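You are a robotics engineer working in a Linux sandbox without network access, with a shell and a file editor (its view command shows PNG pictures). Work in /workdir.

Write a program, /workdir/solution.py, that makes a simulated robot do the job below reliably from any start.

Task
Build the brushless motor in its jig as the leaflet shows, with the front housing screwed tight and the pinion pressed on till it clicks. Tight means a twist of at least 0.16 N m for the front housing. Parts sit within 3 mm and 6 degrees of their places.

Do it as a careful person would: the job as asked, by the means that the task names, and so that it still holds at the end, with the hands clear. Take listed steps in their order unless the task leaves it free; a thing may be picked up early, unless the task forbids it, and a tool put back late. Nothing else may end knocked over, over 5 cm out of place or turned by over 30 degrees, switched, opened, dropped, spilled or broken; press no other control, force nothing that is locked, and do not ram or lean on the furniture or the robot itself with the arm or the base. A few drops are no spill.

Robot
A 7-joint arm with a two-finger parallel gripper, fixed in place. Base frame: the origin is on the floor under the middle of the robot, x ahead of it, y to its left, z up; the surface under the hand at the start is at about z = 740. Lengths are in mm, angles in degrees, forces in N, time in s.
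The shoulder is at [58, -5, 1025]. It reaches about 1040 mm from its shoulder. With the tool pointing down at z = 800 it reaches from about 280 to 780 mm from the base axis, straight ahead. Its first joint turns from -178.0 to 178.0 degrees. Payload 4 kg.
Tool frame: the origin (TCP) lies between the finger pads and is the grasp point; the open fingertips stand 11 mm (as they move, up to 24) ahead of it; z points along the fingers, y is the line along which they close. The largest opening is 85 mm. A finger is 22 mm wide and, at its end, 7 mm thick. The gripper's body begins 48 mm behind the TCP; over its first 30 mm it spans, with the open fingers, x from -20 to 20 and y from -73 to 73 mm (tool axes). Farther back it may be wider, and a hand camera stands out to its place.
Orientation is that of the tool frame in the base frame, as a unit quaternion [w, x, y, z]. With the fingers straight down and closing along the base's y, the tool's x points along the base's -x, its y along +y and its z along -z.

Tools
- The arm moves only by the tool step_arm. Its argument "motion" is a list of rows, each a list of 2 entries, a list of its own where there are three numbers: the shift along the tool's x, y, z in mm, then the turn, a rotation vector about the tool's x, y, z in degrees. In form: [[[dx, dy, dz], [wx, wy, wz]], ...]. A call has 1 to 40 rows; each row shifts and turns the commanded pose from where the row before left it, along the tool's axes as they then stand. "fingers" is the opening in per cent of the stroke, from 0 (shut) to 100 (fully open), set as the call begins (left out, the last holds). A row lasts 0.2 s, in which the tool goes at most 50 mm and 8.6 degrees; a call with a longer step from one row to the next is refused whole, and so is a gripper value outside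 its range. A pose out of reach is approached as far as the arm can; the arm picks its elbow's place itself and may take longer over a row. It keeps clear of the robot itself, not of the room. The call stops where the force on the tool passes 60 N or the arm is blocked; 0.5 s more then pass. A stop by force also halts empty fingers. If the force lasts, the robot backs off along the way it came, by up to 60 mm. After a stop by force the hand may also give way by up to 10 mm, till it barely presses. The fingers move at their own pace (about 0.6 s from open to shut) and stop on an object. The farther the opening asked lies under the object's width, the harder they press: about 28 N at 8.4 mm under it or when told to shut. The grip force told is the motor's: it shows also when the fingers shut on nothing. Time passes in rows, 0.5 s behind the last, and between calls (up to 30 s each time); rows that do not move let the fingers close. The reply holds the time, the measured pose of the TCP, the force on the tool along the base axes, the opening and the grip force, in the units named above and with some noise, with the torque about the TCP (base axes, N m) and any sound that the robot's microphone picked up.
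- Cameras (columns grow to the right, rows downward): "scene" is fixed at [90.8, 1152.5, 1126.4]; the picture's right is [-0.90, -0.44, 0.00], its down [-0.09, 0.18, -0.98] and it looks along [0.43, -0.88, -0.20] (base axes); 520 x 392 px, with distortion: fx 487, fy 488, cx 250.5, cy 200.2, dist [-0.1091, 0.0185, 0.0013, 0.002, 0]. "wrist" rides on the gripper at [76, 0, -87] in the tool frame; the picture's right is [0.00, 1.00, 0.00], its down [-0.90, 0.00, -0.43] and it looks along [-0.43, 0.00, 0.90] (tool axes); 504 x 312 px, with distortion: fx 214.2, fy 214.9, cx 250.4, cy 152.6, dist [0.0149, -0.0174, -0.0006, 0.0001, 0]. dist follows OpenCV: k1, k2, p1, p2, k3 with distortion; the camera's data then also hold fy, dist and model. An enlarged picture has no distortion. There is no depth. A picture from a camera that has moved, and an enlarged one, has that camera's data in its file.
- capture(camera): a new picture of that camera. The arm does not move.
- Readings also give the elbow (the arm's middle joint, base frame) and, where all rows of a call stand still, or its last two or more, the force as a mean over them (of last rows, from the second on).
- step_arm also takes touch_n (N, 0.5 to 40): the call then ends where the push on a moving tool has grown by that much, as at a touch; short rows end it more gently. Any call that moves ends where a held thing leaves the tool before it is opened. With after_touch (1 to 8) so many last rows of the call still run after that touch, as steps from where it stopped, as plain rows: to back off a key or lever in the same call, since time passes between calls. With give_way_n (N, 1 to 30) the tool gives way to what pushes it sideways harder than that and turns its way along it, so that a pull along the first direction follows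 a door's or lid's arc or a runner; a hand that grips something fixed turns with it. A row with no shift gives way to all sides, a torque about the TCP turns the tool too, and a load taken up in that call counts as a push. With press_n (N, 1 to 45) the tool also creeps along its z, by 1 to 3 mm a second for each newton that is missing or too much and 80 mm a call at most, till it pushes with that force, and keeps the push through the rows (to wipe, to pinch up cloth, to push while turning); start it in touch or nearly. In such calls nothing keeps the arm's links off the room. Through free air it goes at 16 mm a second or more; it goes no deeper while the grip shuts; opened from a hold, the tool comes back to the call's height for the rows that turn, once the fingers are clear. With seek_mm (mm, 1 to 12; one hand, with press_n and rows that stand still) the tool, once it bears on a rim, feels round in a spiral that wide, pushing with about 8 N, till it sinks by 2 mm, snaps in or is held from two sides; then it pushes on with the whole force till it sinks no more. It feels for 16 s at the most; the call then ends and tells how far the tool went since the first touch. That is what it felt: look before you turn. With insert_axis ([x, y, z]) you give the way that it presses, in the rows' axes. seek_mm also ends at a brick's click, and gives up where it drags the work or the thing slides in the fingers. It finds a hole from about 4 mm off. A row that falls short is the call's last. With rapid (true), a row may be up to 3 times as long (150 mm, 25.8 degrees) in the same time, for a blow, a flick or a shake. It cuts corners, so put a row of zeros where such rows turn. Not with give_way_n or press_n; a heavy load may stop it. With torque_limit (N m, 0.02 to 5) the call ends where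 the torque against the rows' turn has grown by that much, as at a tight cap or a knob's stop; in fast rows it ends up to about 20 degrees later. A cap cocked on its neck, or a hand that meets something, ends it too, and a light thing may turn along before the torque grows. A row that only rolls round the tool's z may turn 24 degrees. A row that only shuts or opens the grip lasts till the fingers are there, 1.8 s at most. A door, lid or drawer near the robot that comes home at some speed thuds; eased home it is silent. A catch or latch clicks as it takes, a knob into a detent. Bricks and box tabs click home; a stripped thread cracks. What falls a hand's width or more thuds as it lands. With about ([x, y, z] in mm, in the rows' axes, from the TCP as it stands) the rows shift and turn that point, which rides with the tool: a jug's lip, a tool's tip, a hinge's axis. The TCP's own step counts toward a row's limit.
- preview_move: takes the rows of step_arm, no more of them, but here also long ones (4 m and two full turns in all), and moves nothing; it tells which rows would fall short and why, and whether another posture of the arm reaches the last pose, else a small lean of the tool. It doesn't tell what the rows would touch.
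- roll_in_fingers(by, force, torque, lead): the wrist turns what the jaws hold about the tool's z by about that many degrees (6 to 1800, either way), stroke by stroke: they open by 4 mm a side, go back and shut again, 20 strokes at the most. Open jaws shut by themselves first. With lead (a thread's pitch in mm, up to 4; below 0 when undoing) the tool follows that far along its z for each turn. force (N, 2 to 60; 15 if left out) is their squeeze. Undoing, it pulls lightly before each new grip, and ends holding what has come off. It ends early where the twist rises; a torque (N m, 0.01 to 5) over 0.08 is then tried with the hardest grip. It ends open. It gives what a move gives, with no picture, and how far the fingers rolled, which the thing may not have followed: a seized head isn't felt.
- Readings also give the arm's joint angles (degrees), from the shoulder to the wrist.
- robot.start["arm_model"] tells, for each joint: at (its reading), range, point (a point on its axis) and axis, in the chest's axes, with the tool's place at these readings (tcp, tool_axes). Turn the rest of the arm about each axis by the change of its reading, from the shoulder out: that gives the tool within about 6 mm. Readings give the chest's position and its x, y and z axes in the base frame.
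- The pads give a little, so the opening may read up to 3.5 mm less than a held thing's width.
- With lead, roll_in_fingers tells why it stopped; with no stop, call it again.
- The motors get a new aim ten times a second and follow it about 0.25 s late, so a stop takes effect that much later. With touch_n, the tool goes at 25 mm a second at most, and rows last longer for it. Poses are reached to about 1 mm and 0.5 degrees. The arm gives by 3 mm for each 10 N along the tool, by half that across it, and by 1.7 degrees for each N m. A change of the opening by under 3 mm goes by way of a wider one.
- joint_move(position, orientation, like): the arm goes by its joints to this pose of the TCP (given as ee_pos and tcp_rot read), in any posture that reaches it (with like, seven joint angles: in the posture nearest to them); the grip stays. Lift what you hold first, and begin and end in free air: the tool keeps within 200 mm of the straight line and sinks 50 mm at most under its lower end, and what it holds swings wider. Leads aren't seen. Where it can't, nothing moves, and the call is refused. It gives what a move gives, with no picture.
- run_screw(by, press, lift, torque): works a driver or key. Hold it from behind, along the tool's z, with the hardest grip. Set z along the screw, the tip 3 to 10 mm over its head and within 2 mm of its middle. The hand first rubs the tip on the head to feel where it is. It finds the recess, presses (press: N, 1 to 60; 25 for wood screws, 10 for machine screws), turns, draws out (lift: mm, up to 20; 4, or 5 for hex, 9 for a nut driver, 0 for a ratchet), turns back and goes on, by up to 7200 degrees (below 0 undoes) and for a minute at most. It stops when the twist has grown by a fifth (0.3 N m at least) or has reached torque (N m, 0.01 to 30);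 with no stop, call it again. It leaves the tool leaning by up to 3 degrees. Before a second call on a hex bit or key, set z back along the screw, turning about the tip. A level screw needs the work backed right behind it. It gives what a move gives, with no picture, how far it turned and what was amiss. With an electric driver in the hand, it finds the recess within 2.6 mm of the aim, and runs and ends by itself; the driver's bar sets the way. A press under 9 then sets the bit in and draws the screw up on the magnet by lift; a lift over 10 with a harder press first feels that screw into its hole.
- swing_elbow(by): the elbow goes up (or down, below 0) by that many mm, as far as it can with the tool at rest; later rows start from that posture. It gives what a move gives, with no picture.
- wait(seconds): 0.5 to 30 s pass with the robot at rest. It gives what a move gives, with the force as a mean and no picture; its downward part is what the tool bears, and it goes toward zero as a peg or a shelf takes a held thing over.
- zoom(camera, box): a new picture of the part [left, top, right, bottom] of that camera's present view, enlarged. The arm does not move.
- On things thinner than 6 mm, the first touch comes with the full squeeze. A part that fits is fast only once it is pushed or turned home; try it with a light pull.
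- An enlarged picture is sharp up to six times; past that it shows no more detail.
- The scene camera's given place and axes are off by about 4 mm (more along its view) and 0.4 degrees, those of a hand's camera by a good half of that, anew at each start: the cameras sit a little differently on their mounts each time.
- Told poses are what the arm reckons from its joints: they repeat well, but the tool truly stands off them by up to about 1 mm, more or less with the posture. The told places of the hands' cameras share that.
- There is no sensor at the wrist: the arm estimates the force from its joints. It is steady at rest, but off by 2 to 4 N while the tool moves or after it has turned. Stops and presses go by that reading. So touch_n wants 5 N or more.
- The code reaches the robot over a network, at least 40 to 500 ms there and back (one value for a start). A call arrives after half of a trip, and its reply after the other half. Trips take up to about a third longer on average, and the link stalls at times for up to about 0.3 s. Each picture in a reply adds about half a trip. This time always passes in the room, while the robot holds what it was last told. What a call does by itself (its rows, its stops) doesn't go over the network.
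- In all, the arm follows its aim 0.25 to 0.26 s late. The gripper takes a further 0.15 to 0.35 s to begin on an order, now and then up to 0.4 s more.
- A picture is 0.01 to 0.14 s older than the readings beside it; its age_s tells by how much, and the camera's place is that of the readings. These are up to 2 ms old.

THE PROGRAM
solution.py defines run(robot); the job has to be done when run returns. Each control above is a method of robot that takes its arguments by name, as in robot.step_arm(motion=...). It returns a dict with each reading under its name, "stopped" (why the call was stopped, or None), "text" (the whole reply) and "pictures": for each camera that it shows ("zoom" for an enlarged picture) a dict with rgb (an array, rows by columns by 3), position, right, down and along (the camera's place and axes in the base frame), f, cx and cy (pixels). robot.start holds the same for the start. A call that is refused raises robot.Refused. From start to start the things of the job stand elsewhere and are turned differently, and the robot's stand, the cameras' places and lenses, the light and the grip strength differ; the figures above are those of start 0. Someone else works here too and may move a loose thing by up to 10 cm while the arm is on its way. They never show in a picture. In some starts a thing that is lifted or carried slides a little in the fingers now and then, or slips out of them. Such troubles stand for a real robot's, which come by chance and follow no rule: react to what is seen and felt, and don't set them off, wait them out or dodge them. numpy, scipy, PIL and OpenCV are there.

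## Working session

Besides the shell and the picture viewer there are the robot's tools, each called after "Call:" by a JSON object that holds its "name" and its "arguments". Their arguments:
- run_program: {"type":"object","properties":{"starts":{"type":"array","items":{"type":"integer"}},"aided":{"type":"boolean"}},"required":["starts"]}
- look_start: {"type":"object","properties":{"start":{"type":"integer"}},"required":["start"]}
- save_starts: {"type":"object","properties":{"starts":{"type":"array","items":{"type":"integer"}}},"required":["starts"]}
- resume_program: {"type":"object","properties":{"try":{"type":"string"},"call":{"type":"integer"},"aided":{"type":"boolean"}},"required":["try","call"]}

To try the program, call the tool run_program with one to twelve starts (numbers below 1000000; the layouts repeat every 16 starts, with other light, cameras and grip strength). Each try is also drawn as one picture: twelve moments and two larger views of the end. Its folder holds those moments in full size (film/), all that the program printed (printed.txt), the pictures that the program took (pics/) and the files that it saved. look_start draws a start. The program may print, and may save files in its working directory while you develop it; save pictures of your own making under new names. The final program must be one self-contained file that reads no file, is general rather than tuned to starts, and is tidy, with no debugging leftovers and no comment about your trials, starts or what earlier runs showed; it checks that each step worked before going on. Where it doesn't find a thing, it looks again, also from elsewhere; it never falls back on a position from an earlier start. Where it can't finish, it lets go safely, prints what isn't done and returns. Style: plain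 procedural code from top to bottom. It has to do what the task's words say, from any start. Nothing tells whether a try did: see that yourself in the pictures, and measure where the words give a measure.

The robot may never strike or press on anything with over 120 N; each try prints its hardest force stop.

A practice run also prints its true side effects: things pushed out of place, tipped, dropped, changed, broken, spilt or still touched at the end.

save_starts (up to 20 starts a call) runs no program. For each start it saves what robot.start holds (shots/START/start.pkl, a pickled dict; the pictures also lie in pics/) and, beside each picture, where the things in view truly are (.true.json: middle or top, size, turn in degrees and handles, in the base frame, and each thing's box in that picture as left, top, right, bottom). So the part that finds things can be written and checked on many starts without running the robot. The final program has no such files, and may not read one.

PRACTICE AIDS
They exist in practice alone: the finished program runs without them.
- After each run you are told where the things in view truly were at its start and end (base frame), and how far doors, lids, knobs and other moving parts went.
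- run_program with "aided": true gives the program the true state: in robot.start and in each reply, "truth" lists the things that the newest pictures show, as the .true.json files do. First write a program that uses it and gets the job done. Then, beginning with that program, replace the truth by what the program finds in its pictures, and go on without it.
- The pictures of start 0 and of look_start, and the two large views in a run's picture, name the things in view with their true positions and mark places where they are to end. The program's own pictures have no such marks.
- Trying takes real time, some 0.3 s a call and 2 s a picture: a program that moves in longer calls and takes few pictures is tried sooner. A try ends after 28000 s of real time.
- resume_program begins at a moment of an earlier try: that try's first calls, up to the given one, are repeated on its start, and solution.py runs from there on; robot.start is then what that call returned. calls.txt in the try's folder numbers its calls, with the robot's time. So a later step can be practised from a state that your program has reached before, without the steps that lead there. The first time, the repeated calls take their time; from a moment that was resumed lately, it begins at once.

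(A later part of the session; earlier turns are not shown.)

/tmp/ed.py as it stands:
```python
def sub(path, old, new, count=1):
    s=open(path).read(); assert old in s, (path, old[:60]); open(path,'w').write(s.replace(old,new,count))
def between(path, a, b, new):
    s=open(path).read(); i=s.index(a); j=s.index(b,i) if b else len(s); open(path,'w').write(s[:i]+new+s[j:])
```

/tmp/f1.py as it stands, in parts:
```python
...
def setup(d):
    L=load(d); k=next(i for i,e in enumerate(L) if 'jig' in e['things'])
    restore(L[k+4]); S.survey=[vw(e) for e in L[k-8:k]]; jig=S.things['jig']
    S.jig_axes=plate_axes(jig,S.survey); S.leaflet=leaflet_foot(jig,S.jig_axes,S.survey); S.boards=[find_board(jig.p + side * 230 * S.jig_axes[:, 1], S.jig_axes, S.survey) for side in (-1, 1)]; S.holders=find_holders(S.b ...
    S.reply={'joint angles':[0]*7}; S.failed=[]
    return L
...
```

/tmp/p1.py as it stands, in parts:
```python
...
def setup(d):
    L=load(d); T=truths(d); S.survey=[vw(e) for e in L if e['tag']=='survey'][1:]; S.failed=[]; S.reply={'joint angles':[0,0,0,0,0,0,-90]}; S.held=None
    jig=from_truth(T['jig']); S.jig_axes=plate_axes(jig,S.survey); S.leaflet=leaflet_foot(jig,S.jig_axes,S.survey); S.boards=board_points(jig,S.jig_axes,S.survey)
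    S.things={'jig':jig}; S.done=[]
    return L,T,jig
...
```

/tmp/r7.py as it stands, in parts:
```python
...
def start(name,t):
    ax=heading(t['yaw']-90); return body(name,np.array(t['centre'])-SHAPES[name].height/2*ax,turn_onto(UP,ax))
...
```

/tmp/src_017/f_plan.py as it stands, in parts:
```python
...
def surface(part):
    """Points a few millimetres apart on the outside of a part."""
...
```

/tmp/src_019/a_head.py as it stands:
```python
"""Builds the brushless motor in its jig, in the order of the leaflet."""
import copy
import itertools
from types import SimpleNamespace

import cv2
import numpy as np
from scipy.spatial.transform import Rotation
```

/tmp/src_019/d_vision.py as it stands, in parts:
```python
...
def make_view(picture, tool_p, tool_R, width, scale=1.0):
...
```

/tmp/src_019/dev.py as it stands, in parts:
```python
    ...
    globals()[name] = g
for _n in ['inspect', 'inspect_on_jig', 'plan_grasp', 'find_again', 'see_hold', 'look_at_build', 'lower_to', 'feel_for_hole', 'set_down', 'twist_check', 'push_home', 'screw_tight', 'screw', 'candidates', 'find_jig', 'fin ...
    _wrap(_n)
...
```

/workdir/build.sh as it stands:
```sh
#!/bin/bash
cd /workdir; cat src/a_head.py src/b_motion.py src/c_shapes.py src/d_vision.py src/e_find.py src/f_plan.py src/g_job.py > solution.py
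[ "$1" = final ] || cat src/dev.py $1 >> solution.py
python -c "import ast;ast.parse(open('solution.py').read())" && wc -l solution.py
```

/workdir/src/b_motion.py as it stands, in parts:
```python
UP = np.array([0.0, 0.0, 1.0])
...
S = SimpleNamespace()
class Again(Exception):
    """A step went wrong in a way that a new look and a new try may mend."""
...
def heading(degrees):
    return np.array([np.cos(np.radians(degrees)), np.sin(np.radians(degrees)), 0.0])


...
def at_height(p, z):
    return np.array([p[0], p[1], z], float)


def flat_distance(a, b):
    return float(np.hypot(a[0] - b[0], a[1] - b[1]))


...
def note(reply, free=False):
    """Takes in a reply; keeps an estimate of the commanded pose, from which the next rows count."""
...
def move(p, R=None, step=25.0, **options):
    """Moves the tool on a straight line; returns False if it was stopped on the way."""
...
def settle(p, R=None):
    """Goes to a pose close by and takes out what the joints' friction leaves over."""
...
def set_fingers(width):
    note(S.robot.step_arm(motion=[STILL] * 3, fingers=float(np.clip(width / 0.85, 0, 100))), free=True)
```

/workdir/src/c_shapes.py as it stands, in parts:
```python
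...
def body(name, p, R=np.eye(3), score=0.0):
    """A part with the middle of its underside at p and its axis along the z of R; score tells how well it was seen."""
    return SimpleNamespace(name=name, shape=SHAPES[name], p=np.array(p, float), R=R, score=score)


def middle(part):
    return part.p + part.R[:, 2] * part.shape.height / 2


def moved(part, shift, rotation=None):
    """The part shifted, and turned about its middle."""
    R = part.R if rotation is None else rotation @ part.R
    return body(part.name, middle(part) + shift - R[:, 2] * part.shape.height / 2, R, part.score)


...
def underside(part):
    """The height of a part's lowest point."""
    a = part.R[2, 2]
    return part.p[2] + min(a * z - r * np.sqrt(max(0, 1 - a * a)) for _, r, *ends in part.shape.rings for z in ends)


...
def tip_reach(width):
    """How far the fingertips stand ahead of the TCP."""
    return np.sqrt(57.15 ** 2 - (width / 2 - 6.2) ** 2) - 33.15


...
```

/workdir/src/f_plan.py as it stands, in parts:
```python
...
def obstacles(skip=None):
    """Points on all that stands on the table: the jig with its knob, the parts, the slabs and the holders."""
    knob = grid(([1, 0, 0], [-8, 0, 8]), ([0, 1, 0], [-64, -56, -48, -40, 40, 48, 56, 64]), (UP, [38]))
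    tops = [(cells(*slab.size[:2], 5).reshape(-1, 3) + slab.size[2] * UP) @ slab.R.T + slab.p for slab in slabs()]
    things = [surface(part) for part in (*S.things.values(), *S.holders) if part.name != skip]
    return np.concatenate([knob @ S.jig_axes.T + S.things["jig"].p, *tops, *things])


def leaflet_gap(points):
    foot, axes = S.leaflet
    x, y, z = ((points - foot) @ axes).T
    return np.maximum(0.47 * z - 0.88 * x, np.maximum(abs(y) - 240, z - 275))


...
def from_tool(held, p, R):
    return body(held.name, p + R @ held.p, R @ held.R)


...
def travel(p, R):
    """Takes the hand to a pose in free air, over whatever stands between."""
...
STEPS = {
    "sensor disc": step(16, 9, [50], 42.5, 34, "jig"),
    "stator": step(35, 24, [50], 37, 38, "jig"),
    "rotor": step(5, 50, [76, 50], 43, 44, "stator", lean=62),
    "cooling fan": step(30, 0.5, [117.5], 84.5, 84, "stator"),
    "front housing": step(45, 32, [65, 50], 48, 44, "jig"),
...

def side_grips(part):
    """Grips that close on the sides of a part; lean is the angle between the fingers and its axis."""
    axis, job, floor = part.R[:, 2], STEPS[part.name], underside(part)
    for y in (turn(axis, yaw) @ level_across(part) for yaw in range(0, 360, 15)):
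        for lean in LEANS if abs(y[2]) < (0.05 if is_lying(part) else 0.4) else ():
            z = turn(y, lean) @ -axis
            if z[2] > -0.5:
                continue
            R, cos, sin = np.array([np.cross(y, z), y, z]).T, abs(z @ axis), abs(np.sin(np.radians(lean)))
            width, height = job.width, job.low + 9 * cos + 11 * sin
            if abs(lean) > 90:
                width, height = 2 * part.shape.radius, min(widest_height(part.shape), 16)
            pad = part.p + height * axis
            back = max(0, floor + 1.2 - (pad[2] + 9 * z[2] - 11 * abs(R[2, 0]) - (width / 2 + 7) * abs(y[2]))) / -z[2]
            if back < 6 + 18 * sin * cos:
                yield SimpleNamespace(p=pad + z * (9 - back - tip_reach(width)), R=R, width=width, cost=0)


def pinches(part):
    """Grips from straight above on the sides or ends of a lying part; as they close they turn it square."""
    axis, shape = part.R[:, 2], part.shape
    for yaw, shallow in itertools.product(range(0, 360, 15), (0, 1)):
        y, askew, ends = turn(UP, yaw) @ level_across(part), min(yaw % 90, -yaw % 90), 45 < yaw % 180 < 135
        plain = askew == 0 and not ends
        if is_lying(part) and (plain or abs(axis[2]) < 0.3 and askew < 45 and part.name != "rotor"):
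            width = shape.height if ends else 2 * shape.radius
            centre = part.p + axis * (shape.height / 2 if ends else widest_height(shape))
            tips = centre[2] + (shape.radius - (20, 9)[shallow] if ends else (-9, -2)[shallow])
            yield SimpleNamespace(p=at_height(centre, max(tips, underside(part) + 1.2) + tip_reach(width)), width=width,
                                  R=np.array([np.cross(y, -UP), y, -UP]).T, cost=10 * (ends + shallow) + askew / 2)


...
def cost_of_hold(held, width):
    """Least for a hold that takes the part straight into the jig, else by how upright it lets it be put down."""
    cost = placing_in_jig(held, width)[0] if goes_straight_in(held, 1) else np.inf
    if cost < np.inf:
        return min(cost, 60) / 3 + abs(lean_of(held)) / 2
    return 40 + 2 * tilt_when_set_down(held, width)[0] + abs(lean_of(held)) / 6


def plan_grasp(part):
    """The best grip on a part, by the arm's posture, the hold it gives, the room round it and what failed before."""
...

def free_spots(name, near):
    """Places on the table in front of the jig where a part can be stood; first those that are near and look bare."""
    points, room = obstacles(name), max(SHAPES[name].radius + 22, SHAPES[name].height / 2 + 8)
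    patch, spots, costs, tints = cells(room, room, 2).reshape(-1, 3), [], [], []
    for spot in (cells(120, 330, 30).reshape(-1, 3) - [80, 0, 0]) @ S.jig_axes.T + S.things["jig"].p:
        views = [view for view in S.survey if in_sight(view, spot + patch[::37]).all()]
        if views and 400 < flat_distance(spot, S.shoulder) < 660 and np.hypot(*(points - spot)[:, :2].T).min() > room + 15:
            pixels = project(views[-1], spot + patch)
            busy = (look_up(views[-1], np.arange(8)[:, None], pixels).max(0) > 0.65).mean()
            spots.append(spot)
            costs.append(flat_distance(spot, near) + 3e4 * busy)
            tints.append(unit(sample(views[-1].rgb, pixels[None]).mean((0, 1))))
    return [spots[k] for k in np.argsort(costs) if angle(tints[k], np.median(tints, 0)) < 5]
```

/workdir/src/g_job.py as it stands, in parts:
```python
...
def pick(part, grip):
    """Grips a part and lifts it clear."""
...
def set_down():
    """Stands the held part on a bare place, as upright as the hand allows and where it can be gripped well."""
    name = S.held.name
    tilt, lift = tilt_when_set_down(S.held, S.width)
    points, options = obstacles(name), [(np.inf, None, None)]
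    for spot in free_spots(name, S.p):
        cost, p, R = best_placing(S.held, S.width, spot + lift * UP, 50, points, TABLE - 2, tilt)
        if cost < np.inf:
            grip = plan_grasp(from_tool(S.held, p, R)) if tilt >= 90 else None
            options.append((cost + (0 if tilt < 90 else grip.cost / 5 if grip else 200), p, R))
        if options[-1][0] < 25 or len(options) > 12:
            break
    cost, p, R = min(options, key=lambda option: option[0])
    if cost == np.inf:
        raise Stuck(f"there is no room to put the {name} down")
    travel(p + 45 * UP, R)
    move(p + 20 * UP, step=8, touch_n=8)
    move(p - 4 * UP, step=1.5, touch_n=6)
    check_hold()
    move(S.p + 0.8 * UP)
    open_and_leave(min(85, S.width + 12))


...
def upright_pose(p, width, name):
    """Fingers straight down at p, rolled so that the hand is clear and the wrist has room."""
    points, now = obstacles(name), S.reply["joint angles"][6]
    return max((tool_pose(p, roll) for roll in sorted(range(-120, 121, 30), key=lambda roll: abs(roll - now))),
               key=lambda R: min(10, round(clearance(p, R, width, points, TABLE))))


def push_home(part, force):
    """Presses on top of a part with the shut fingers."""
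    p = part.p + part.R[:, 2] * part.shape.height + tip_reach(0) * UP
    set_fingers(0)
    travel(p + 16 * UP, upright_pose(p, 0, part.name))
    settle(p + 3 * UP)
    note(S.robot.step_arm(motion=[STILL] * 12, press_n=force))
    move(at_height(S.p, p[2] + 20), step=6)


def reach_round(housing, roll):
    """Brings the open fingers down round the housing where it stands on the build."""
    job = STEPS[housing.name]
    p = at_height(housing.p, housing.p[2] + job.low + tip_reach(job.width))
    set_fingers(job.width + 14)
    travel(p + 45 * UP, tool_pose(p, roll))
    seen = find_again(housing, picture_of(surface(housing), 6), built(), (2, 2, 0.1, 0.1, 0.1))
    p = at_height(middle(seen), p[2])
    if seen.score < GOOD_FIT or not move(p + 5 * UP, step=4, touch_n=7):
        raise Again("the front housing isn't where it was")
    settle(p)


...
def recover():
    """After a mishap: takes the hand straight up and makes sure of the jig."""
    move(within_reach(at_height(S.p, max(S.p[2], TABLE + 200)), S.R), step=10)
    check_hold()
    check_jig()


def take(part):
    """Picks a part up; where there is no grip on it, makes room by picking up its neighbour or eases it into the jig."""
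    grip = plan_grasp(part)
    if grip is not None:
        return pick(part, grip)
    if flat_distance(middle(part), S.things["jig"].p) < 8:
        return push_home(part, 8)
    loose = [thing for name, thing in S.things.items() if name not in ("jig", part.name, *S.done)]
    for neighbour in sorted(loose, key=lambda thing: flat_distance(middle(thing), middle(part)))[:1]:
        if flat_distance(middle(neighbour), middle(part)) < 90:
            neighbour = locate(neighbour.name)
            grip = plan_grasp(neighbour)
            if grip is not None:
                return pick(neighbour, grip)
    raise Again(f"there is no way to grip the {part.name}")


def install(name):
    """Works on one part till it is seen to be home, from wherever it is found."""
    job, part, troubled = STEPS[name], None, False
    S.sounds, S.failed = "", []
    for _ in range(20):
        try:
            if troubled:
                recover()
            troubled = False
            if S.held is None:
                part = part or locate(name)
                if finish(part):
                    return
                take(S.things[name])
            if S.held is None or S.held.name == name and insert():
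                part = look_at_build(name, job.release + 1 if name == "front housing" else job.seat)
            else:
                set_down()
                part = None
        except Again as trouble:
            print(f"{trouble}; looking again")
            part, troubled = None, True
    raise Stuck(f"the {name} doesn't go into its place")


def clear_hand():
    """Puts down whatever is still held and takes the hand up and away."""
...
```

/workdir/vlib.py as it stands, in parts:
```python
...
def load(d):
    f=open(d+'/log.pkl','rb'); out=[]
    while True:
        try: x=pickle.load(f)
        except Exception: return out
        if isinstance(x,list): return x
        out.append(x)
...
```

```bash
cd /workdir && cat > /tmp/e2.py <<'EOF'
exec(open('/tmp/ed.py').read())
between('src/g_job.py','        if cost < np.inf:\n            grip = plan_grasp(from_tool','        if options[-1][0] < 25','''        if cost < np.inf and tilt >= 90:
            grip = plan_grasp(from_tool(S.held, p, R))
            cost += max(0, grip.cost - 60) / 2 if grip else 500
        options += [(cost, p, R)] * (cost < np.inf)
''')
sub('src/a_head.py','from scipy.spatial.transform','from scipy.spatial import cKDTree\nfrom scipy.spatial.transform')
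sub('src/f_plan.py','def free_spots(','''def way_out(part):
    """The level shift that takes a part farthest from whatever hems it in."""
    own, others = surface(part), obstacles(part.name)
    footprints = cKDTree(others[others[:, 2] > underside(part) + 2, :2])

    def room(shift):
        return sum(min(25, footprints.query(points[:, :2])[0].min(), leaflet_gap(points).min() / 2)
                   for points in (own + t * shift for t in (0.2, 0.4, 0.6, 0.8, 1)))

    return max((45 * heading(a) for a in range(0, 360, 10)), key=room)


def free_spots(''')
between('src/g_job.py','def push_home(','def reach_round','''def press_on(part, top, force, rows):
    """Presses on the top of a part with the shut fingers while they go through the rows (base axes)."""
    p = top + tip_reach(0) * UP
    set_fingers(0)
    travel(p + 16 * UP, upright_pose(p, 0, part.name))
    settle(p + 3 * UP)
    note(S.robot.step_arm(motion=[[(row @ S.R).tolist(), [0, 0, 0]] for row in rows], press_n=force))
    move(at_height(S.p, p[2] + 20), step=6)


def push_home(part, force):
    press_on(part, part.p + part.R[:, 2] * part.shape.height, force, np.zeros((12, 3)))


def drag(part):
    """Draws a part that can't be gripped into the open."""
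    own, shift = surface(part), way_out(part)
    top = own[own[:, 2] > own[:, 2].max() - 1.5].mean(0)
    press_on(part, top, 5, [0 * shift] * 6 + [shift / 15] * 15)
    S.things[part.name] = moved(part, shift)


''')
between('src/g_job.py','def take(part):','def install(','''def take(part):
    """Picks a part up; where there is no grip on it, eases it into the jig or draws it into the open."""
    grip = plan_grasp(part)
    if grip is not None:
        pick(part, grip)
    elif flat_distance(middle(part), S.things["jig"].p) < 8:
        push_home(part, 8)
    else:
        drag(part)
        raise Again(f"there was no room to grip the {part.name}")


''')
sub('src/dev.py',"'aim_over_jig']:","'aim_over_jig', 'drag', 'way_out', 'build_near', 'locate']:")
EOF
python /tmp/e2.py
cat > src/resume.py <<'EOF'


# ======== development only: goes on from a logged moment
def _run(robot):
    st = pickle.load(open('/workdir/resume.pkl', 'rb'))
    S.robot, S.sounds, S.held = robot, "", None
    S.shoulder = np.array(robot.start["chest position"], float) + [60, 0, 0]
    note(robot.start)
    S.mount = np.zeros(6)
    first = make_view(robot.capture(camera="wrist")["pictures"]["wrist"], S.p, S.R, S.width)
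    S.lens = SimpleNamespace(eye=(first.eye - S.p) @ S.R, axes=S.R.T @ first.axes, f=first.f, centre=first.centre, size=first.size)
    S.mount, S.done = st['mount'], st['done']
    S.things = {k: body(k, *v) for k, v in st['things'].items()}
    S.jig_axes, S.leaflet, S.boards, S.holders = st['jig_axes'], st['leaflet'], st['boards'], [body(*h) for h in st['holders']]
    S.survey = [make_view(e['pic'], e['p'], e['R'], e['width']) for e in st['survey']]
    try:
        if st['recover']: recover()
        for name in list(STEPS)[len(S.done):][:st['count']]:
            install(name); S.done.append(name); print(name, 'in place')
    except (Again, Stuck, robot.Refused) as trouble:
        print(trouble)
    clear_hand()
EOF
cat > /tmp/mkres.py <<'EOF'
# usage: mkres.py run call count [recover]
exec(open('/tmp/f1.py').read().split("if __name__")[0])
d='runs/'+sys.argv[1]; call=int(sys.argv[2]); L=setup(d)
k=next(i for i,e in enumerate(L) if 'jig' in e['things'])
e=next(e for e in L if e['n']>=call)
pickle.dump(dict(mount=e['mount'],done=e['done'],things=e['things'],jig_axes=S.jig_axes,leaflet=S.leaflet,boards=S.boards,holders=[(h.name,h.p,h.R) for h in S.holders],survey=L[k-8:k],count=int(sys.argv[3]),recover=len(sys.argv)>4),open('/workdir/resume.pkl','wb'))
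print(e['n'],e['done'],{k:v[0].round(0) for k,v in e['things'].items()})
EOF
grep -n "^ 6[4-9][0-9]\.\|^ 7[01]" runs/019_start220/dev.txt | cut -c1-200 | head -40; head -5 runs/019_start220/calls.txt; ./build.sh src/resume.py
```

```text
214: 640.7 DROP rotor t 0.71 height 79
215: 642.5    #323 step_arm {'fingers': 0.0} [594.8, 89.9, 942.4] F [0.1, -0.2, 1.0] Mz -0.19 w 0.0 25.2 q [10, 36, 1, 75, -1, 69, -81]
216: 644.3    #324 step_arm {'fingers': 15.058823529411766} [594.8, 89.9, 942.4] F [0.1, -0.1, 1.1] Mz -0.2 w 12.8 0.0 q [10, 36, 1, 75, -1, 69, -81]
217: 646.0 insert RAISED Again('the rotor slipped out of the fingers')
218: 648.5    #327 zoom 71
219: 648.5 check_jig  -> None  
220: 650.7    #329 zoom 72
221: 653.0    #331 zoom 73
222: 653.0 inspect rotor -> None (11.0s) 
223: 668.0    #334 zoom 74
224: 668.0 candidates rotor -> [<rotor [628.6, 76.6, 754.3] tilt 88.5 b-21 s 0.41 err[0.6, 0.6, 4.3] t90 y-114>]  
225: 672.3    #337 zoom 75
226: 674.7    #339 zoom 76
227: 684.2    #341 zoom 77
228: 689.0    #344 zoom 78
229: 689.0 inspect rotor -> <rotor [627.8, 76.7, 749.2] tilt 90.0 b-24 s 0.57 err[-0.2, 0.7, -0.8] t90 y-114> (6.7s) 
230: 689.0 plan_grasp <rotor [627.8, 76.7, 749.2] tilt 90.0 b-24 s 0.57 err[-0.2, 0.7, -0.8] t90 y-114> -> None (3.0s) 
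231: 699.0    #348 zoom 79
232: 699.0 check_jig  -> None  
233: 701.5    #350 zoom 80
234: 703.8    #352 zoom 81
235: 713.1    #354 zoom 82
236: 717.8    #357 zoom 83
237: 717.8 inspect rotor -> <rotor [628.0, 76.8, 749.2] tilt 90.0 b-23 s 0.51 err[0.0, 0.8, -0.8] t90 y-114> (6.9s) 
238: 717.8 plan_grasp <rotor [628.0, 76.8, 749.2] tilt 90.0 b-23 s 0.51 err[0.0, 0.8, -0.8] t90 y-114> -> None (2.9s) 
1 12.3 s joint_move
2 12.6 s zoom
3 15.9 s joint_move
4 16.2 s zoom
5 18.0 s joint_move
1759 solution.py
```

```bash
cd /workdir && OMP_NUM_THREADS=1 python /tmp/mkres.py 019_start220 348 1
```

```text
348 ['sensor disc', 'stator'] {'jig': array([595., 170., 740.]), 'rotor': array([594.,  91., 749.]), 'sensor disc': array([596., 171., 774.]), 'stator': array([595., 170., 778.]), 'pinion': array([598., -80., 746.]), 'front housing': array([614., -28., 747.]), 'cooling fan': array([513., -61., 746.]), 'heat sink': array([696., 447., 774.])}
```

Call:
{"name": "resume_program", "arguments": {"try": "019_start220", "call": 348, "aided": true}}

```text
start 220: the program ran to its end; ended at 700 s after 1 calls; force stops 0; side effects: none; picture: runs/020_start220/film.png
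truly, at the start (base frame, mm): sensor disc middle [549.0, 367.0, 756.0], turned 97.0 degrees; stator middle [697.0, 143.0, 762.0], turned 179.0 degrees; rotor middle [589.0, -178.0, 777.0], turned -131.0 degrees; cooling fan middle [516.0, -56.0, 761.0], turned -99.0 degrees; heat sink middle [706.0, 476.0, 759.0], turned 43.0 degrees; front housing middle [614.0, -26.0, 776.0], turned -24.0 degrees; brass pinion middle [599.0, -77.0, 756.0], turned -99.0 degrees; motor jig middle [595.0, 170.0, 765.0], turned -90.0 degrees; stator board middle [621.0, 396.0, 744.0], turned -82.0 degrees; rotor board middle [572.0, -24.0, 751.0], turned -99.0 degrees; motor leaflet middle [856.0, 171.0, 873.0], turned -91.0 degrees
truly, at the end (base frame, mm): sensor disc middle [595.0, 171.0, 782.0], turned 69.0 degrees; stator middle [595.0, 170.0, 800.0], turned -117.0 degrees; rotor middle [628.0, 76.0, 750.0], turned -114.0 degrees; cooling fan middle [517.0, -56.0, 761.0], turned -99.0 degrees; heat sink middle [706.0, 476.0, 759.0], turned 43.0 degrees; front housing middle [614.0, -26.0, 776.0], turned -24.0 degrees; brass pinion middle [599.0, -77.0, 756.0], turned -99.0 degrees; motor jig middle [595.0, 170.0, 765.0], turned -90.0 degrees; rotor board middle [572.0, -25.0, 751.0], turned -99.0 degrees; stator board middle [621.0, 396.0, 744.0], turned -82.0 degrees; motor leaflet middle [861.0, 171.0, 873.0], turned -91.0 degrees
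Traceback (most recent call last):
  File "solution.py", line 1732, in run
    _run(_Robot(robot))
    ~~~~^^^^^^^^^^^^^^^
  File "solution.py", line 1747, in _run
    first = make_view(robot.capture(camera="wrist")["pictures"]["wrist"], S.p, S.R, S.width)
                      ~~~~~~~~~~~~~^^^^^^^^^^^^^^^^
  File "solution.py", line 1726, in call
    dl('   #%d' % s.n, name, {a: b for a, b in k.items() if a not in ('motion', 'like', 'orientation')}, r['ee_pos'], 'F', r['contact_force'], 'Mz', r['moment'][2], 'w', r['grip_width'], r['finger_force'], 'q', np.round(r['joint angles']).astype(int).tolist(), *extra)
                                                                                                         ~^^^^^^^^^^
KeyError: 'ee_pos'
```

```bash
cd /workdir && sed -i 's/robot.capture(camera/robot.r.capture(camera/' src/resume.py && ./build.sh src/resume.py
```

```text
1759 solution.py
```

Call:
{"name": "resume_program", "arguments": {"try": "019_start220", "call": 348, "aided": true}}

```text
start 220: the program ran to its end; ended at 811 s after 46 calls; force stops 0; side effects: mot rotor is still touched; picture: runs/021_start220/film.png
truly, at the start (base frame, mm): sensor disc middle [549.0, 367.0, 756.0], turned 97.0 degrees; stator middle [697.0, 143.0, 762.0], turned 179.0 degrees; rotor middle [589.0, -178.0, 777.0], turned -131.0 degrees; cooling fan middle [516.0, -56.0, 761.0], turned -99.0 degrees; heat sink middle [706.0, 476.0, 759.0], turned 43.0 degrees; front housing middle [614.0, -26.0, 776.0], turned -24.0 degrees; brass pinion middle [599.0, -77.0, 756.0], turned -99.0 degrees; motor jig middle [595.0, 170.0, 765.0], turned -90.0 degrees; stator board middle [621.0, 396.0, 744.0], turned -82.0 degrees; rotor board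 middle [572.0, -24.0, 751.0], turned -99.0 degrees; motor leaflet middle [856.0, 171.0, 873.0], turned -91.0 degrees
truly, at the end (base frame, mm): stator middle [595.0, 170.0, 800.0], turned -117.0 degrees; rotor middle [669.0, 69.0, 772.0], turned -113.0 degrees; cooling fan middle [517.0, -56.0, 761.0], turned -99.0 degrees; heat sink middle [706.0, 476.0, 759.0], turned 43.0 degrees; front housing middle [614.0, -26.0, 776.0], turned -24.0 degrees; brass pinion middle [599.0, -77.0, 756.0], turned -99.0 degrees; rotor board middle [572.0, -25.0, 751.0], turned -99.0 degrees; motor jig middle [595.0, 170.0, 765.0], turned -90.0 degrees; motor leaflet middle [861.0, 171.0, 873.0], turned -91.0 degrees; stator board middle [621.0, 396.0, 744.0], turned -82.0 degrees
there was no room to grip the rotor; looking again
Traceback (most recent call last):
  File "solution.py", line 1732, in run
    _run(_Robot(robot))
    ~~~~^^^^^^^^^^^^^^^
  File "solution.py", line 1756, in _run
    install(name); S.done.append(name); print(name, 'in place')
    ~~~~~~~^^^^^^
  File "solution.py", line 1635, in install
    set_down()
    ~~~~~~~~^^
  File "solution.py", line 1704, in g
    r = f(*a, **k)
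  File "solution.py", line 1382, in set_down
    options += [(cost, p, R)] * (cost < np.inf)
               ~~~~~~~~~~~~~~~^~~~~~~~~~~~~~~~~
TypeError: can't multiply sequence by non-int of type 'numpy.bool'
```

```bash
cd /workdir && python - <<'EOF'
exec(open('/tmp/ed.py').read())
sub('src/g_job.py','''        options += [(cost, p, R)] * (cost < np.inf)
        if options[-1][0] < 25 or len(options) > 12:
''','''        if cost < np.inf:
            options.append((cost, p, R))
        if cost < 25 or len(options) > 12:
''')
EOF
./build.sh src/resume.py; cut -c1-230 runs/021_start220/dev.txt | grep -v "zoom"
```

```text
1760 solution.py
 724.2 inspect rotor -> <rotor [627.7, 76.8, 749.6] tilt 90.0 b-24 s 0.59 err[-0.3, 0.8, -0.4] t90 y-114> (13.4s) 
 724.2 locate rotor -> <rotor [627.7, 76.8, 749.6] tilt 90.0 b-24 s 0.59 err[-0.3, 0.8, -0.4] t90 y-114> (13.4s) 
 724.2 plan_grasp <rotor [627.7, 76.8, 749.6] tilt 90.0 b-24 s 0.59 err[-0.3, 0.8, -0.4] t90 y-114> -> None (2.7s) 
 724.2 way_out <rotor [627.7, 76.8, 749.6] tilt 90.0 b-24 s 0.59 err[-0.3, 0.8, -0.4] t90 y-114> -> [44.3, -7.8, 0.0]  
 724.2    #10 step_arm {'fingers': 0.0} [525.1, 133.8, 870.0] F [-0.2, 1.8, -1.0] Mz 0.0 w 0.0 25.2 q [16, 34, 0, 94, 0, 52, -130]
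 744.1    #18 step_arm {'press_n': 5} [655.5, 75.4, 783.4] F [-1.9, 0.4, 6.4] Mz -0.11 w 0.0 21.1 q [7, 54, -1, 71, 0, 55, 1]
 750.7 drag <rotor [627.7, 76.8, 749.6] tilt 90.0 b-24 s 0.59 err[-41.3, 7.8, -0.4] t90 y-114> -> None  
 756.5 build_near [595.2, 170.2, 740.0] -> True  
 756.5 check_jig  -> None  
 785.8 inspect rotor -> <rotor [669.1, 68.8, 749.7] tilt 90.0 b-23 s 0.57 err[0.1, -0.2, -0.3] t90 y-114> (14.3s) 
 785.8 locate rotor -> <rotor [669.1, 68.8, 749.7] tilt 90.0 b-23 s 0.57 err[0.1, -0.2, -0.3] t90 y-114> (14.3s) 
 785.8 plan_grasp <rotor [669.1, 68.8, 749.7] tilt 90.0 b-23 s 0.57 err[0.1, -0.2, -0.3] t90 y-114> -> <grip w 5 slant 0 roll -28 open 21 cost 276> (2.2s) 
 785.8    #32 step_arm {'fingers': 24.705882352941178} [558.0, 107.2, 869.7] F [0.1, 1.0, 0.7] Mz -0.11 w 20.8 0.1 q [12, 37, 0, 88, 0, 55, 54]
 796.7 find_again <rotor [669.1, 68.8, 749.7] tilt 90.0 b-23 s 0.57 err[0.1, -0.2, -0.3] t90 y-114> -> <rotor [668.9, 69.0, 749.7] tilt 90.0 b-23 s 0.60 err[-0.1, 0.0, -0.3] t90 y-114>  
 802.2    #41 step_arm {'touch_n': 7} [696.7, 57.3, 764.8] F [-1.6, 0.4, -2.5] Mz 0.09 w 20.8 0.1 q [5, 61, 0, 60, 0, 60, -28]
 805.2 find_again <rotor [668.9, 69.0, 749.7] tilt 90.0 b-23 s 0.60 err[-0.1, 0.0, -0.3] t90 y-114> -> <rotor [668.9, 69.4, 749.7] tilt 90.0 b-23 s 0.64 err[-0.1, 0.4, -0.3] t90 y-114>  
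 806.7    #44 step_arm {'fingers': 0.0} [696.8, 57.2, 765.2] F [-1.7, 0.3, -1.3] Mz 0.02 w 4.8 27.8 q [5, 61, -1, 59, 0, 60, -28]
 808.5    #45 step_arm {'touch_n': 8} [697.9, 57.5, 787.6] F [0.9, 0.0, -1.4] Mz -0.01 w 4.8 27.8 q [5, 59, 0, 58, 0, 63, -28]
 810.5 pick  -> None  held <rotor [-30.4, 0.0, 15.6] tilt 90.2 b-0 s 0.00> world <rotor [669.8, 69.3, 772.1] tilt 90.0 b-23 s 0.00 err[-0.2, 0.3, 0.1] t90 y-113>
 810.5 aim_over_jig  -> None  
 810.5 insert  -> False  
 810.5 plan_grasp <rotor [485.1, 140.9, 749.7] tilt 90.0 b-72 s 0.00 err[-184.9, 71.9, -22.3] t90 y-113> -> <grip w 5 slant 28 roll 139 open 21 cost 47>  
 810.5 set_down RAISED TypeError("can't multiply sequence by non-int of type 'numpy.bool'")
 810.5 mount [-2.39 -0.95  0.69  0.01 -0.03 -0.  ]
```

Call:
{"name": "resume_program", "arguments": {"try": "019_start220", "call": 348, "aided": true}}

```text
start 220: the program ran to its end; ended at 925 s after 114 calls; force stops 0; side effects: none; picture: runs/022_start220/film.png
truly, at the start (base frame, mm): sensor disc middle [549.0, 367.0, 756.0], turned 97.0 degrees; stator middle [697.0, 143.0, 762.0], turned 179.0 degrees; rotor middle [589.0, -178.0, 777.0], turned -131.0 degrees; cooling fan middle [516.0, -56.0, 761.0], turned -99.0 degrees; heat sink middle [706.0, 476.0, 759.0], turned 43.0 degrees; front housing middle [614.0, -26.0, 776.0], turned -24.0 degrees; brass pinion middle [599.0, -77.0, 756.0], turned -99.0 degrees; motor jig middle [595.0, 170.0, 765.0], turned -90.0 degrees; stator board middle [621.0, 396.0, 744.0], turned -82.0 degrees; rotor board middle [572.0, -24.0, 751.0], turned -99.0 degrees; motor leaflet middle [856.0, 171.0, 873.0], turned -91.0 degrees
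truly, at the end (base frame, mm): sensor disc middle [595.0, 170.0, 782.0], turned 69.0 degrees; stator middle [595.0, 170.0, 800.0], turned -117.0 degrees; rotor middle [595.0, 170.0, 821.0], turned 153.0 degrees; cooling fan middle [517.0, -56.0, 761.0], turned -99.0 degrees; heat sink middle [706.0, 476.0, 759.0], turned 43.0 degrees; front housing middle [614.0, -26.0, 776.0], turned -24.0 degrees; brass pinion middle [599.0, -77.0, 756.0], turned -99.0 degrees; motor jig middle [595.0, 170.0, 765.0], turned -90.0 degrees; rotor board middle [572.0, -25.0, 751.0], turned -99.0 degrees; stator board middle [621.0, 396.0, 744.0], turned -82.0 degrees; motor leaflet middle [861.0, 171.0, 873.0], turned -91.0 degrees
there was no room to grip the rotor; looking again
rotor in place
```

```bash
cd /workdir && grep -h "RAISED" runs/019_*/dev.txt runs/018_*/dev.txt | sed 's/^ *[0-9.]* //' | sort | uniq -c | sort -rn; grep -l "didn't close" runs/01[89]_*/dev.txt; for f in $(grep -l "didn't close" runs/01[89]_*/dev.txt); do echo $f; grep -B9 "didn't close" $f | grep -v zoom | cut -c1-210; done
```

```text
    113 check_jig RAISED Again('the hand was stopped on its way')
    112 find_jig RAISED Again('the hand was stopped on its way')
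     15 insert RAISED Again('the stator slipped out of the fingers')
     12 insert RAISED Again('the rotor slipped out of the fingers')
     12 insert RAISED Again('the pinion slipped out of the fingers')
     11 insert RAISED Again('the sensor disc slipped out of the fingers')
     11 insert RAISED Again('the heat sink slipped out of the fingers')
     10 insert RAISED Again('the front housing slipped out of the fingers')
     10 insert RAISED Again('the cooling fan slipped out of the fingers')
      8 pick RAISED Again('the fingers met something beside the pinion')
      5 aim_over_jig RAISED Again('the stator slipped out of the fingers')
      3 pick RAISED Again('the rotor slipped out of the fingers')
      3 pick RAISED Again('the rotor is no longer where it was')
      3 insert RAISED _Skip()
      2 set_down RAISED Stuck('there is no room to put the heat sink down')
      2 pick RAISED Again('the cooling fan is no longer where it was')
      2 pick RAISED Again("the fingers didn't close on the pinion")
      2 aim_over_jig RAISED Again('the rotor slipped out of the fingers')
      2 aim_over_jig RAISED Again('the pinion slipped out of the fingers')
      1 set_down RAISED Again('the rotor slipped out of the fingers')
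      1 set_down RAISED Again('the pinion slipped out of the fingers')
      1 set_down RAISED Again('the front housing slipped out of the fingers')
      1 pick RAISED Again('the stator is no longer where it was')
      1 pick RAISED Again('the sensor disc is no longer where it was')
      1 pick RAISED Again('the cooling fan slipped out of the fingers')
      1 pick RAISED Again("the fingers didn't close on the rotor")
      1 pick RAISED Again("the fingers didn't close on the cooling fan")
      1 find_jig RAISED Stuck('the jig is nowhere to be seen')
      1 check_jig RAISED Stuck('the jig is nowhere to be seen')
      1 aim_over_jig RAISED Again('the sensor disc slipped out of the fingers')
      1 aim_over_jig RAISED Again('the heat sink slipped out of the fingers')
runs/019_start216/dev.txt
runs/019_start217/dev.txt
runs/019_start216/dev.txt
 497.3 inspect_on_jig rotor -> <rotor [646.9, 117.4, 807.9] tilt 161.1 b-64 s 0.40 err[-59.1, 6.4, 50.9] t75 y122> (24.0s) 
 497.3 plan_grasp <rotor [646.9, 117.4, 807.9] tilt 161.1 b-64 s 0.40 err[-59.1, 6.4, 50.9] t75 y122> -> <grip w 19 slant 19 roll 120 open 45 cost 292> (1.9s) 
 524.8 find_again <rotor [646.9, 117.4, 807.9] tilt 161.1 b-64 s 0.40 err[-59.1, 6.4, 50.9] t75 y122> -> <rotor [647.4, 115.1, 807.9] tilt 161.1 b-64 s 0.57 err[-58.6, 4.1, 50.9] t75 y122>  
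 529.0    #275 step_arm {'touch_n': 7} [646.5, 117.5, 842.2] F [-0.6, -0.5, -0.3] Mz 0.02 w 46.0 0.1 q [2, 55, 0, 59, -18, 75, 121]
 532.3 find_again <rotor [647.4, 115.1, 807.9] tilt 161.1 b-64 s 0.57 err[-58.6, 4.1, 50.9] t75 y122> -> <rotor [647.2, 116.7, 807.9] tilt 161.1 b-64 s 0.42 err[-58.8, 5.7, 50.9] t75 y122>  
 536.5    #282 step_arm {'fingers': 0.0} [642.0, 111.4, 850.7] F [-14.1, -8.9, 14.6] Mz -0.06 w 0.0 16.2 q [2, 54, 1, 59, -18, 76, 120]
 538.4    #283 step_arm {'fingers': 53.411764705882355} [642.3, 111.5, 850.3] F [-0.8, 1.6, -1.1] Mz 0.1 w 46.0 0.1 q [2, 54, 1, 60, -18, 75, 120]
 542.0 pick RAISED Again("the fingers didn't close on the rotor")
--
 878.2 inspect cooling fan -> <cooling fan [605.9, -44.1, 751.3] tilt 180.0 b104 s 0.75 err[-1.1, 0.9, -0.7] t180 y-130> (3.4s) 
 878.2 plan_grasp <cooling fan [605.9, -44.1, 751.3] tilt 180.0 b104 s 0.75 err[-1.1, 0.9, -0.7] t180 y-130> -> <grip w 30 slant 46 roll -140 open 46 cost 273> (2.0s) 
 890.4 find_again <cooling fan [605.9, -44.1, 751.3] tilt 180.0 b104 s 0.75 err[-1.1, 0.9, -0.7] t180 y-130> -> <cooling fan [605.6, -44.5, 751.3] tilt 180.0 b-108 s 0.82 err[-1.4, 0.5, -0.7] t180 y-130>  
 891.4    #485 step_arm {'touch_n': 7} [602.3, -25.5, 772.0] F [1.3, 0.7, 0.3] Mz -0.22 w 46.0 0.0 q [23, 58, 3, 87, 52, 59, -138]
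 893.8 find_again <cooling fan [605.6, -44.5, 751.3] tilt 180.0 b-108 s 0.82 err[-1.4, 0.5, -0.7] t180 y-130> -> <cooling fan [605.7, -44.3, 751.3] tilt 180.0 b-93 s 0.80 err[-1.3, 0.7, -0.7] t180 y-130>  
 898.0    #492 step_arm {'fingers': 0.0} [601.3, -24.0, 773.0] F [1.4, 0.3, 2.8] Mz -0.2 w 25.6 26.1 q [23, 58, 4, 87, 52, 58, -138]
 899.8    #493 step_arm {'fingers': 54.11764705882353} [601.4, -24.2, 772.0] F [2.0, 0.1, 0.2] Mz -0.19 w 46.4 0.1 q [23, 58, 4, 87, 52, 58, -139]
 902.8 pick RAISED Again("the fingers didn't close on the cooling fan")
runs/019_start217/dev.txt
1502.2 plan_grasp <pinion [454.5, 22.0, 748.1] tilt 180.0 b137 s 0.66 err[1.5, -0.0, 0.1] t180 y-61> -> <grip w 20 slant 38 roll -27 open 36 cost 257>  
1502.2    #822 step_arm {'fingers': 42.35294117647059} [372.6, 26.8, 870.4] F [-2.3, 0.9, -0.2] Mz -0.05 w 35.9 0.0 q [5, 17, 0, 125, 0, 38, -91]
1514.0 find_again <pinion [454.5, 22.0, 748.1] tilt 180.0 b137 s 0.66 err[1.5, -0.0, 0.1] t180 y-61> -> <pinion [454.0, 21.2, 748.1] tilt 180.0 b-127 s 0.61 err[1.0, -0.8, 0.1] t180 y-61>  
1515.2    #828 step_arm {'touch_n': 7} [454.9, 4.6, 766.7] F [1.9, 1.2, -2.0] Mz 0.2 w 35.9 0.0 q [-26, 50, -2, 107, -42, 52, -28]
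1517.6 find_again <pinion [454.0, 21.2, 748.1] tilt 180.0 b-127 s 0.61 err[1.0, -0.8, 0.1] t180 y-61> -> <pinion [454.0, 21.0, 748.0] tilt 180.0 b-66 s 0.61 err[1.0, -1.0, 0.0] t180 y-61>  
1522.0    #835 step_arm {'fingers': 0.0} [455.7, 3.5, 768.5] F [1.9, 3.0, 0.5] Mz 0.1 w 14.1 27.8 q [-26, 49, -2, 107, -42, 52, -28]
1523.6    #836 step_arm {'fingers': 42.35294117647059} [455.4, 3.7, 766.6] F [0.2, 2.3, -3.8] Mz 0.02 w 35.9 0.1 q [-26, 50, -2, 107, -42, 52, -28]
1526.8 pick RAISED Again("the fingers didn't close on the pinion")
--
1540.0 inspect pinion -> <pinion [454.9, 26.0, 748.3] tilt 175.0 b179 s 0.59 err[0.9, -0.0, 0.3] t180 y-65> (11.8s) 
1540.0 plan_grasp <pinion [454.9, 26.0, 748.3] tilt 175.0 b179 s 0.59 err[0.9, -0.0, 0.3] t180 y-65> -> <grip w 20 slant 36 roll 31 open 36 cost 257>  
1560.3 find_again <pinion [454.9, 26.0, 748.3] tilt 175.0 b179 s 0.59 err[0.9, -0.0, 0.3] t180 y-65> -> <pinion [453.2, 28.1, 748.3] tilt 175.0 b179 s 0.53 err[-0.8, 2.1, 0.3] t180 y-65>  
1562.5    #853 step_arm {'touch_n': 7} [446.8, 42.2, 767.6] F [-0.8, 0.0, 0.1] Mz 0.13 w 35.9 0.1 q [36, 45, 4, 120, 59, 38, 33]
1564.9 find_again <pinion [453.2, 28.1, 748.3] tilt 175.0 b179 s 0.53 err[-0.8, 2.1, 0.3] t180 y-65> -> <pinion [453.4, 28.4, 748.3] tilt 175.0 b179 s 0.51 err[-0.6, 2.4, 0.3] t180 y-65>  
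1569.7    #860 step_arm {'fingers': 0.0} [446.9, 43.0, 767.8] F [-0.9, 1.7, 1.0] Mz -0.04 w 0.0 22.1 q [36, 45, 4, 120, 59, 38, 33]
1571.7    #861 step_arm {'fingers': 42.35294117647059} [446.9, 43.0, 767.8] F [-0.7, 2.3, 0.8] Mz -0.06 w 35.9 0.1 q [36, 45, 4, 120, 59, 38, 33]
1575.1 pick RAISED Again("the fingers didn't close on the pinion")
```

```bash
cd /workdir && cat > /tmp/e3.py <<'EOF'
exec(open('/tmp/ed.py').read())
between('src/f_plan.py','            pad = part.p + height * axis','def pinches','''            tips = part.p + height * axis + 9 * z
            tips[2] = max(tips[2], floor + 1.2 + 11 * abs(R[2, 0]) + (width / 2 + 7) * abs(y[2]))
            if pads_bite(part, tips, R, width):
                yield SimpleNamespace(p=tips - tip_reach(width) * z, R=R, width=width, cost=0)


''')
sub('src/f_plan.py','def side_grips(','''def pads_bite(part, tips, R, width):
    """Whether fingers that end at tips close on enough of the rings that are this wide."""
    rings = part.shape.rings[abs(2 * part.shape.rings[:, 1] - width) < 1]
    heights = np.linspace(rings[:, 2], rings[:, 3], 9).reshape(-1, 1)
    x, _, z = ((part.p + heights * part.R[:, 2] - tips) @ R).T
    return ((abs(x) < 10) & (z < -1.5)).sum() >= 3


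def side_grips(''')
EOF
sed -i 's/S.boards=board_points(jig,S.jig_axes,S.survey)/S.boards=[find_board(jig.p + side * 230 * S.jig_axes[:, 1], S.jig_axes, S.survey) for side in (-1, 1)]; S.holders=find_holders(S.boards,S.survey)/' /tmp/p1.py
export OMP_NUM_THREADS=1; (python /tmp/p1.py 0 > /tmp/o0.txt 2>&1 & python /tmp/p1.py 1 > /tmp/o1.txt 2>&1; wait); sort /tmp/o0.txt /tmp/o1.txt > /tmp/before.txt
python /tmp/e3.py; (python /tmp/p1.py 0 > /tmp/o0.txt 2>&1 & python /tmp/p1.py 1 > /tmp/o1.txt 2>&1; wait); sort /tmp/o0.txt /tmp/o1.txt > /tmp/after.txt; cat /tmp/after.txt; diff <(sed 's/ [0-9]*s$//' /tmp/before.txt) <(sed 's/ [0-9]*s$//' /tmp/after.txt)
```

```text
100 disc 0/0 w16 o16 c3 | stat 15/15 w35 o16 c12 | roto 0/0 w5 o16 c0 | fan 0/0 w30 o16 c2 | hous 0/0 w45 o16 c1 | sink 0/0 w58 o16 c3 | pini 0/0 w20 o16 c2 14s
101 disc 0/0 w16 o16 c4 | stat 0/0 w35 o16 c0 | roto 5/5 w5 o16 c5 | fan 0/0 w30 o16 c2 | hous 0/0 w45 o16 c1 | sink 0/0 w58 o16 c4 | pini 0/0 w20 o16 c2 15s
102 disc 45/29 w16 o26 c60 T0 | stat 0/0 w35 o16 c0 | roto 0/0 w5 o16 c0 | fan 0/0 w30 o16 c2 | hous 0/0 w45 o16 c1 | sink 0/0 w58 o16 c3 | pini 0/0 w20 o16 c2 17s
103 disc 0/0 w16 o16 c3 | stat 0/0 w35 o16 c0 | roto 0/0 w5 o16 c0 | fan 0/0 w30 o16 c2 | hous 0/0 w45 o16 c1 | sink 0/0 w58 o16 c4 | pini 0/0 w20 o16 c2 14s
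104 disc 0/0 w16 o16 c5 | stat 0/0 w35 o16 c0 | roto 10/10 w5 o16 c8 | fan 0/0 w30 o16 c2 | hous 0/0 w45 o16 c1 | sink 0/0 w58 o16 c3 | pini 0/0 w20 o16 c2 16s
105 disc 0/0 w16 o16 c3 | stat 0/0 w35 o16 c2 | roto 0/0 w5 o16 c0 | fan 0/0 w30 o16 c2 | hous 0/0 w45 o16 c1 | sink 10/10 w58 o16 c11 | pini 0/0 w20 o16 c2 12s
106 disc 46/28 w16 o16 c62 T0 | stat 0/0 w35 o16 c0 | roto 0/0 w5 o16 c0 | fan 0/0 w30 o16 c2 | hous 75/15 w45 o16 c96 T16 | sink 0/0 w58 o16 c3 | pini 0/0 w20 o16 c2 14s
107 disc 0/0 w16 o16 c3 | stat 0/0 w35 o16 c0 | roto 0/0 w5 o16 c0 | fan 0/0 w30 o16 c2 | hous 0/0 w45 o16 c1 | sink 0/0 w58 o16 c3 | pini 0/0 w20 o16 c2 15s
108 disc 0/0 w16 o16 c3 | stat 0/0 w35 o16 c0 | roto 0/0 w5 o16 c0 | fan 0/0 w30 o16 c2 | hous 0/0 w45 o16 c1 | sink 134/41 w58 o26 c234 T76 | pini 0/0 w20 o16 c2 16s
109 disc 0/0 w16 o16 c7 | stat 0/0 w35 o16 c0 | roto 0/0 w5 o16 c0 | fan 0/0 w30 o16 c2 | hous 0/0 w45 o16 c1 | sink 0/0 w58 o16 c4 | pini 5/5 w20 o16 c8 11s
110 disc 0/0 w16 o16 c3 | stat 0/0 w35 o16 c0 | roto 0/0 w5 o16 c0 | fan 0/0 w30 o16 c2 | hous 0/0 w45 o16 c1 | sink 0/0 w58 o16 c3 | pini 0/0 w20 o16 c2 14s
111 disc 0/0 w16 o16 c3 | stat 0/0 w35 o16 c0 | roto 0/0 w5 o16 c0 | fan 0/0 w30 o16 c2 | hous 0/0 w45 o16 c1 | sink 0/0 w58 o16 c3 | pini 0/0 w20 o16 c2 15s
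112 disc 5/5 w16 o16 c11 | stat 0/0 w35 o16 c1 | roto 0/0 w5 o16 c0 | fan 0/0 w30 o16 c2 | hous 0/0 w45 o16 c1 | sink 0/0 w58 o16 c3 | pini 0/0 w20 o16 c2 15s
113 disc 0/0 w16 o16 c3 | stat 0/0 w35 o16 c0 | roto 0/0 w5 o16 c0 | fan 0/0 w30 o16 c2 | hous 0/0 w45 o16 c1 | sink 5/5 w58 o16 c7 | pini 0/0 w20 o16 c2 11s
114 disc 0/0 w16 o16 c6 | stat -29/30 w35 o16 c55 T0 | roto 0/0 w5 o16 c0 | fan 0/0 w30 o16 c2 | hous 0/0 w45 o16 c1 | sink 0/0 w58 o16 c5 | pini 0/0 w20 o16 c2 11s
115 disc 0/0 w16 o16 c3 | stat 0/0 w35 o16 c0 | roto -90/0 w19 o16 c237 T90 | fan 0/0 w30 o16 c2 | hous 0/0 w45 o16 c1 | sink 0/0 w58 o16 c3 | pini 0/0 w20 o16 c2 17s
3c3
< 102 disc 14/13 w16 o16 c16 | stat 0/0 w35 o16 c0 | roto 0/0 w5 o16 c0 | fan 0/0 w30 o16 c2 | hous 0/0 w45 o16 c1 | sink 0/0 w58 o16 c3 | pini 0/0 w20 o16 c2
---
> 102 disc 45/29 w16 o26 c60 T0 | stat 0/0 w35 o16 c0 | roto 0/0 w5 o16 c0 | fan 0/0 w30 o16 c2 | hous 0/0 w45 o16 c1 | sink 0/0 w58 o16 c3 | pini 0/0 w20 o16 c2
7c7
< 106 disc 22/11 w16 o16 c55 T0 | stat 0/0 w35 o16 c0 | roto 0/0 w5 o16 c0 | fan 0/0 w30 o16 c2 | hous 75/15 w45 o16 c96 T16 | sink 0/0 w58 o16 c3 | pini 0/0 w20 o16 c2
---
> 106 disc 46/28 w16 o16 c62 T0 | stat 0/0 w35 o16 c0 | roto 0/0 w5 o16 c0 | fan 0/0 w30 o16 c2 | hous 75/15 w45 o16 c96 T16 | sink 0/0 w58 o16 c3 | pini 0/0 w20 o16 c2
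15c15
< 114 disc 0/0 w16 o16 c6 | stat 30/30 w35 o16 c55 T0 | roto 0/0 w5 o16 c0 | fan 0/0 w30 o16 c2 | hous 0/0 w45 o16 c1 | sink 0/0 w58 o16 c5 | pini 0/0 w20 o16 c2
---
> 114 disc 0/0 w16 o16 c6 | stat -29/30 w35 o16 c55 T0 | roto 0/0 w5 o16 c0 | fan 0/0 w30 o16 c2 | hous 0/0 w45 o16 c1 | sink 0/0 w58 o16 c5 | pini 0/0 w20 o16 c2
```

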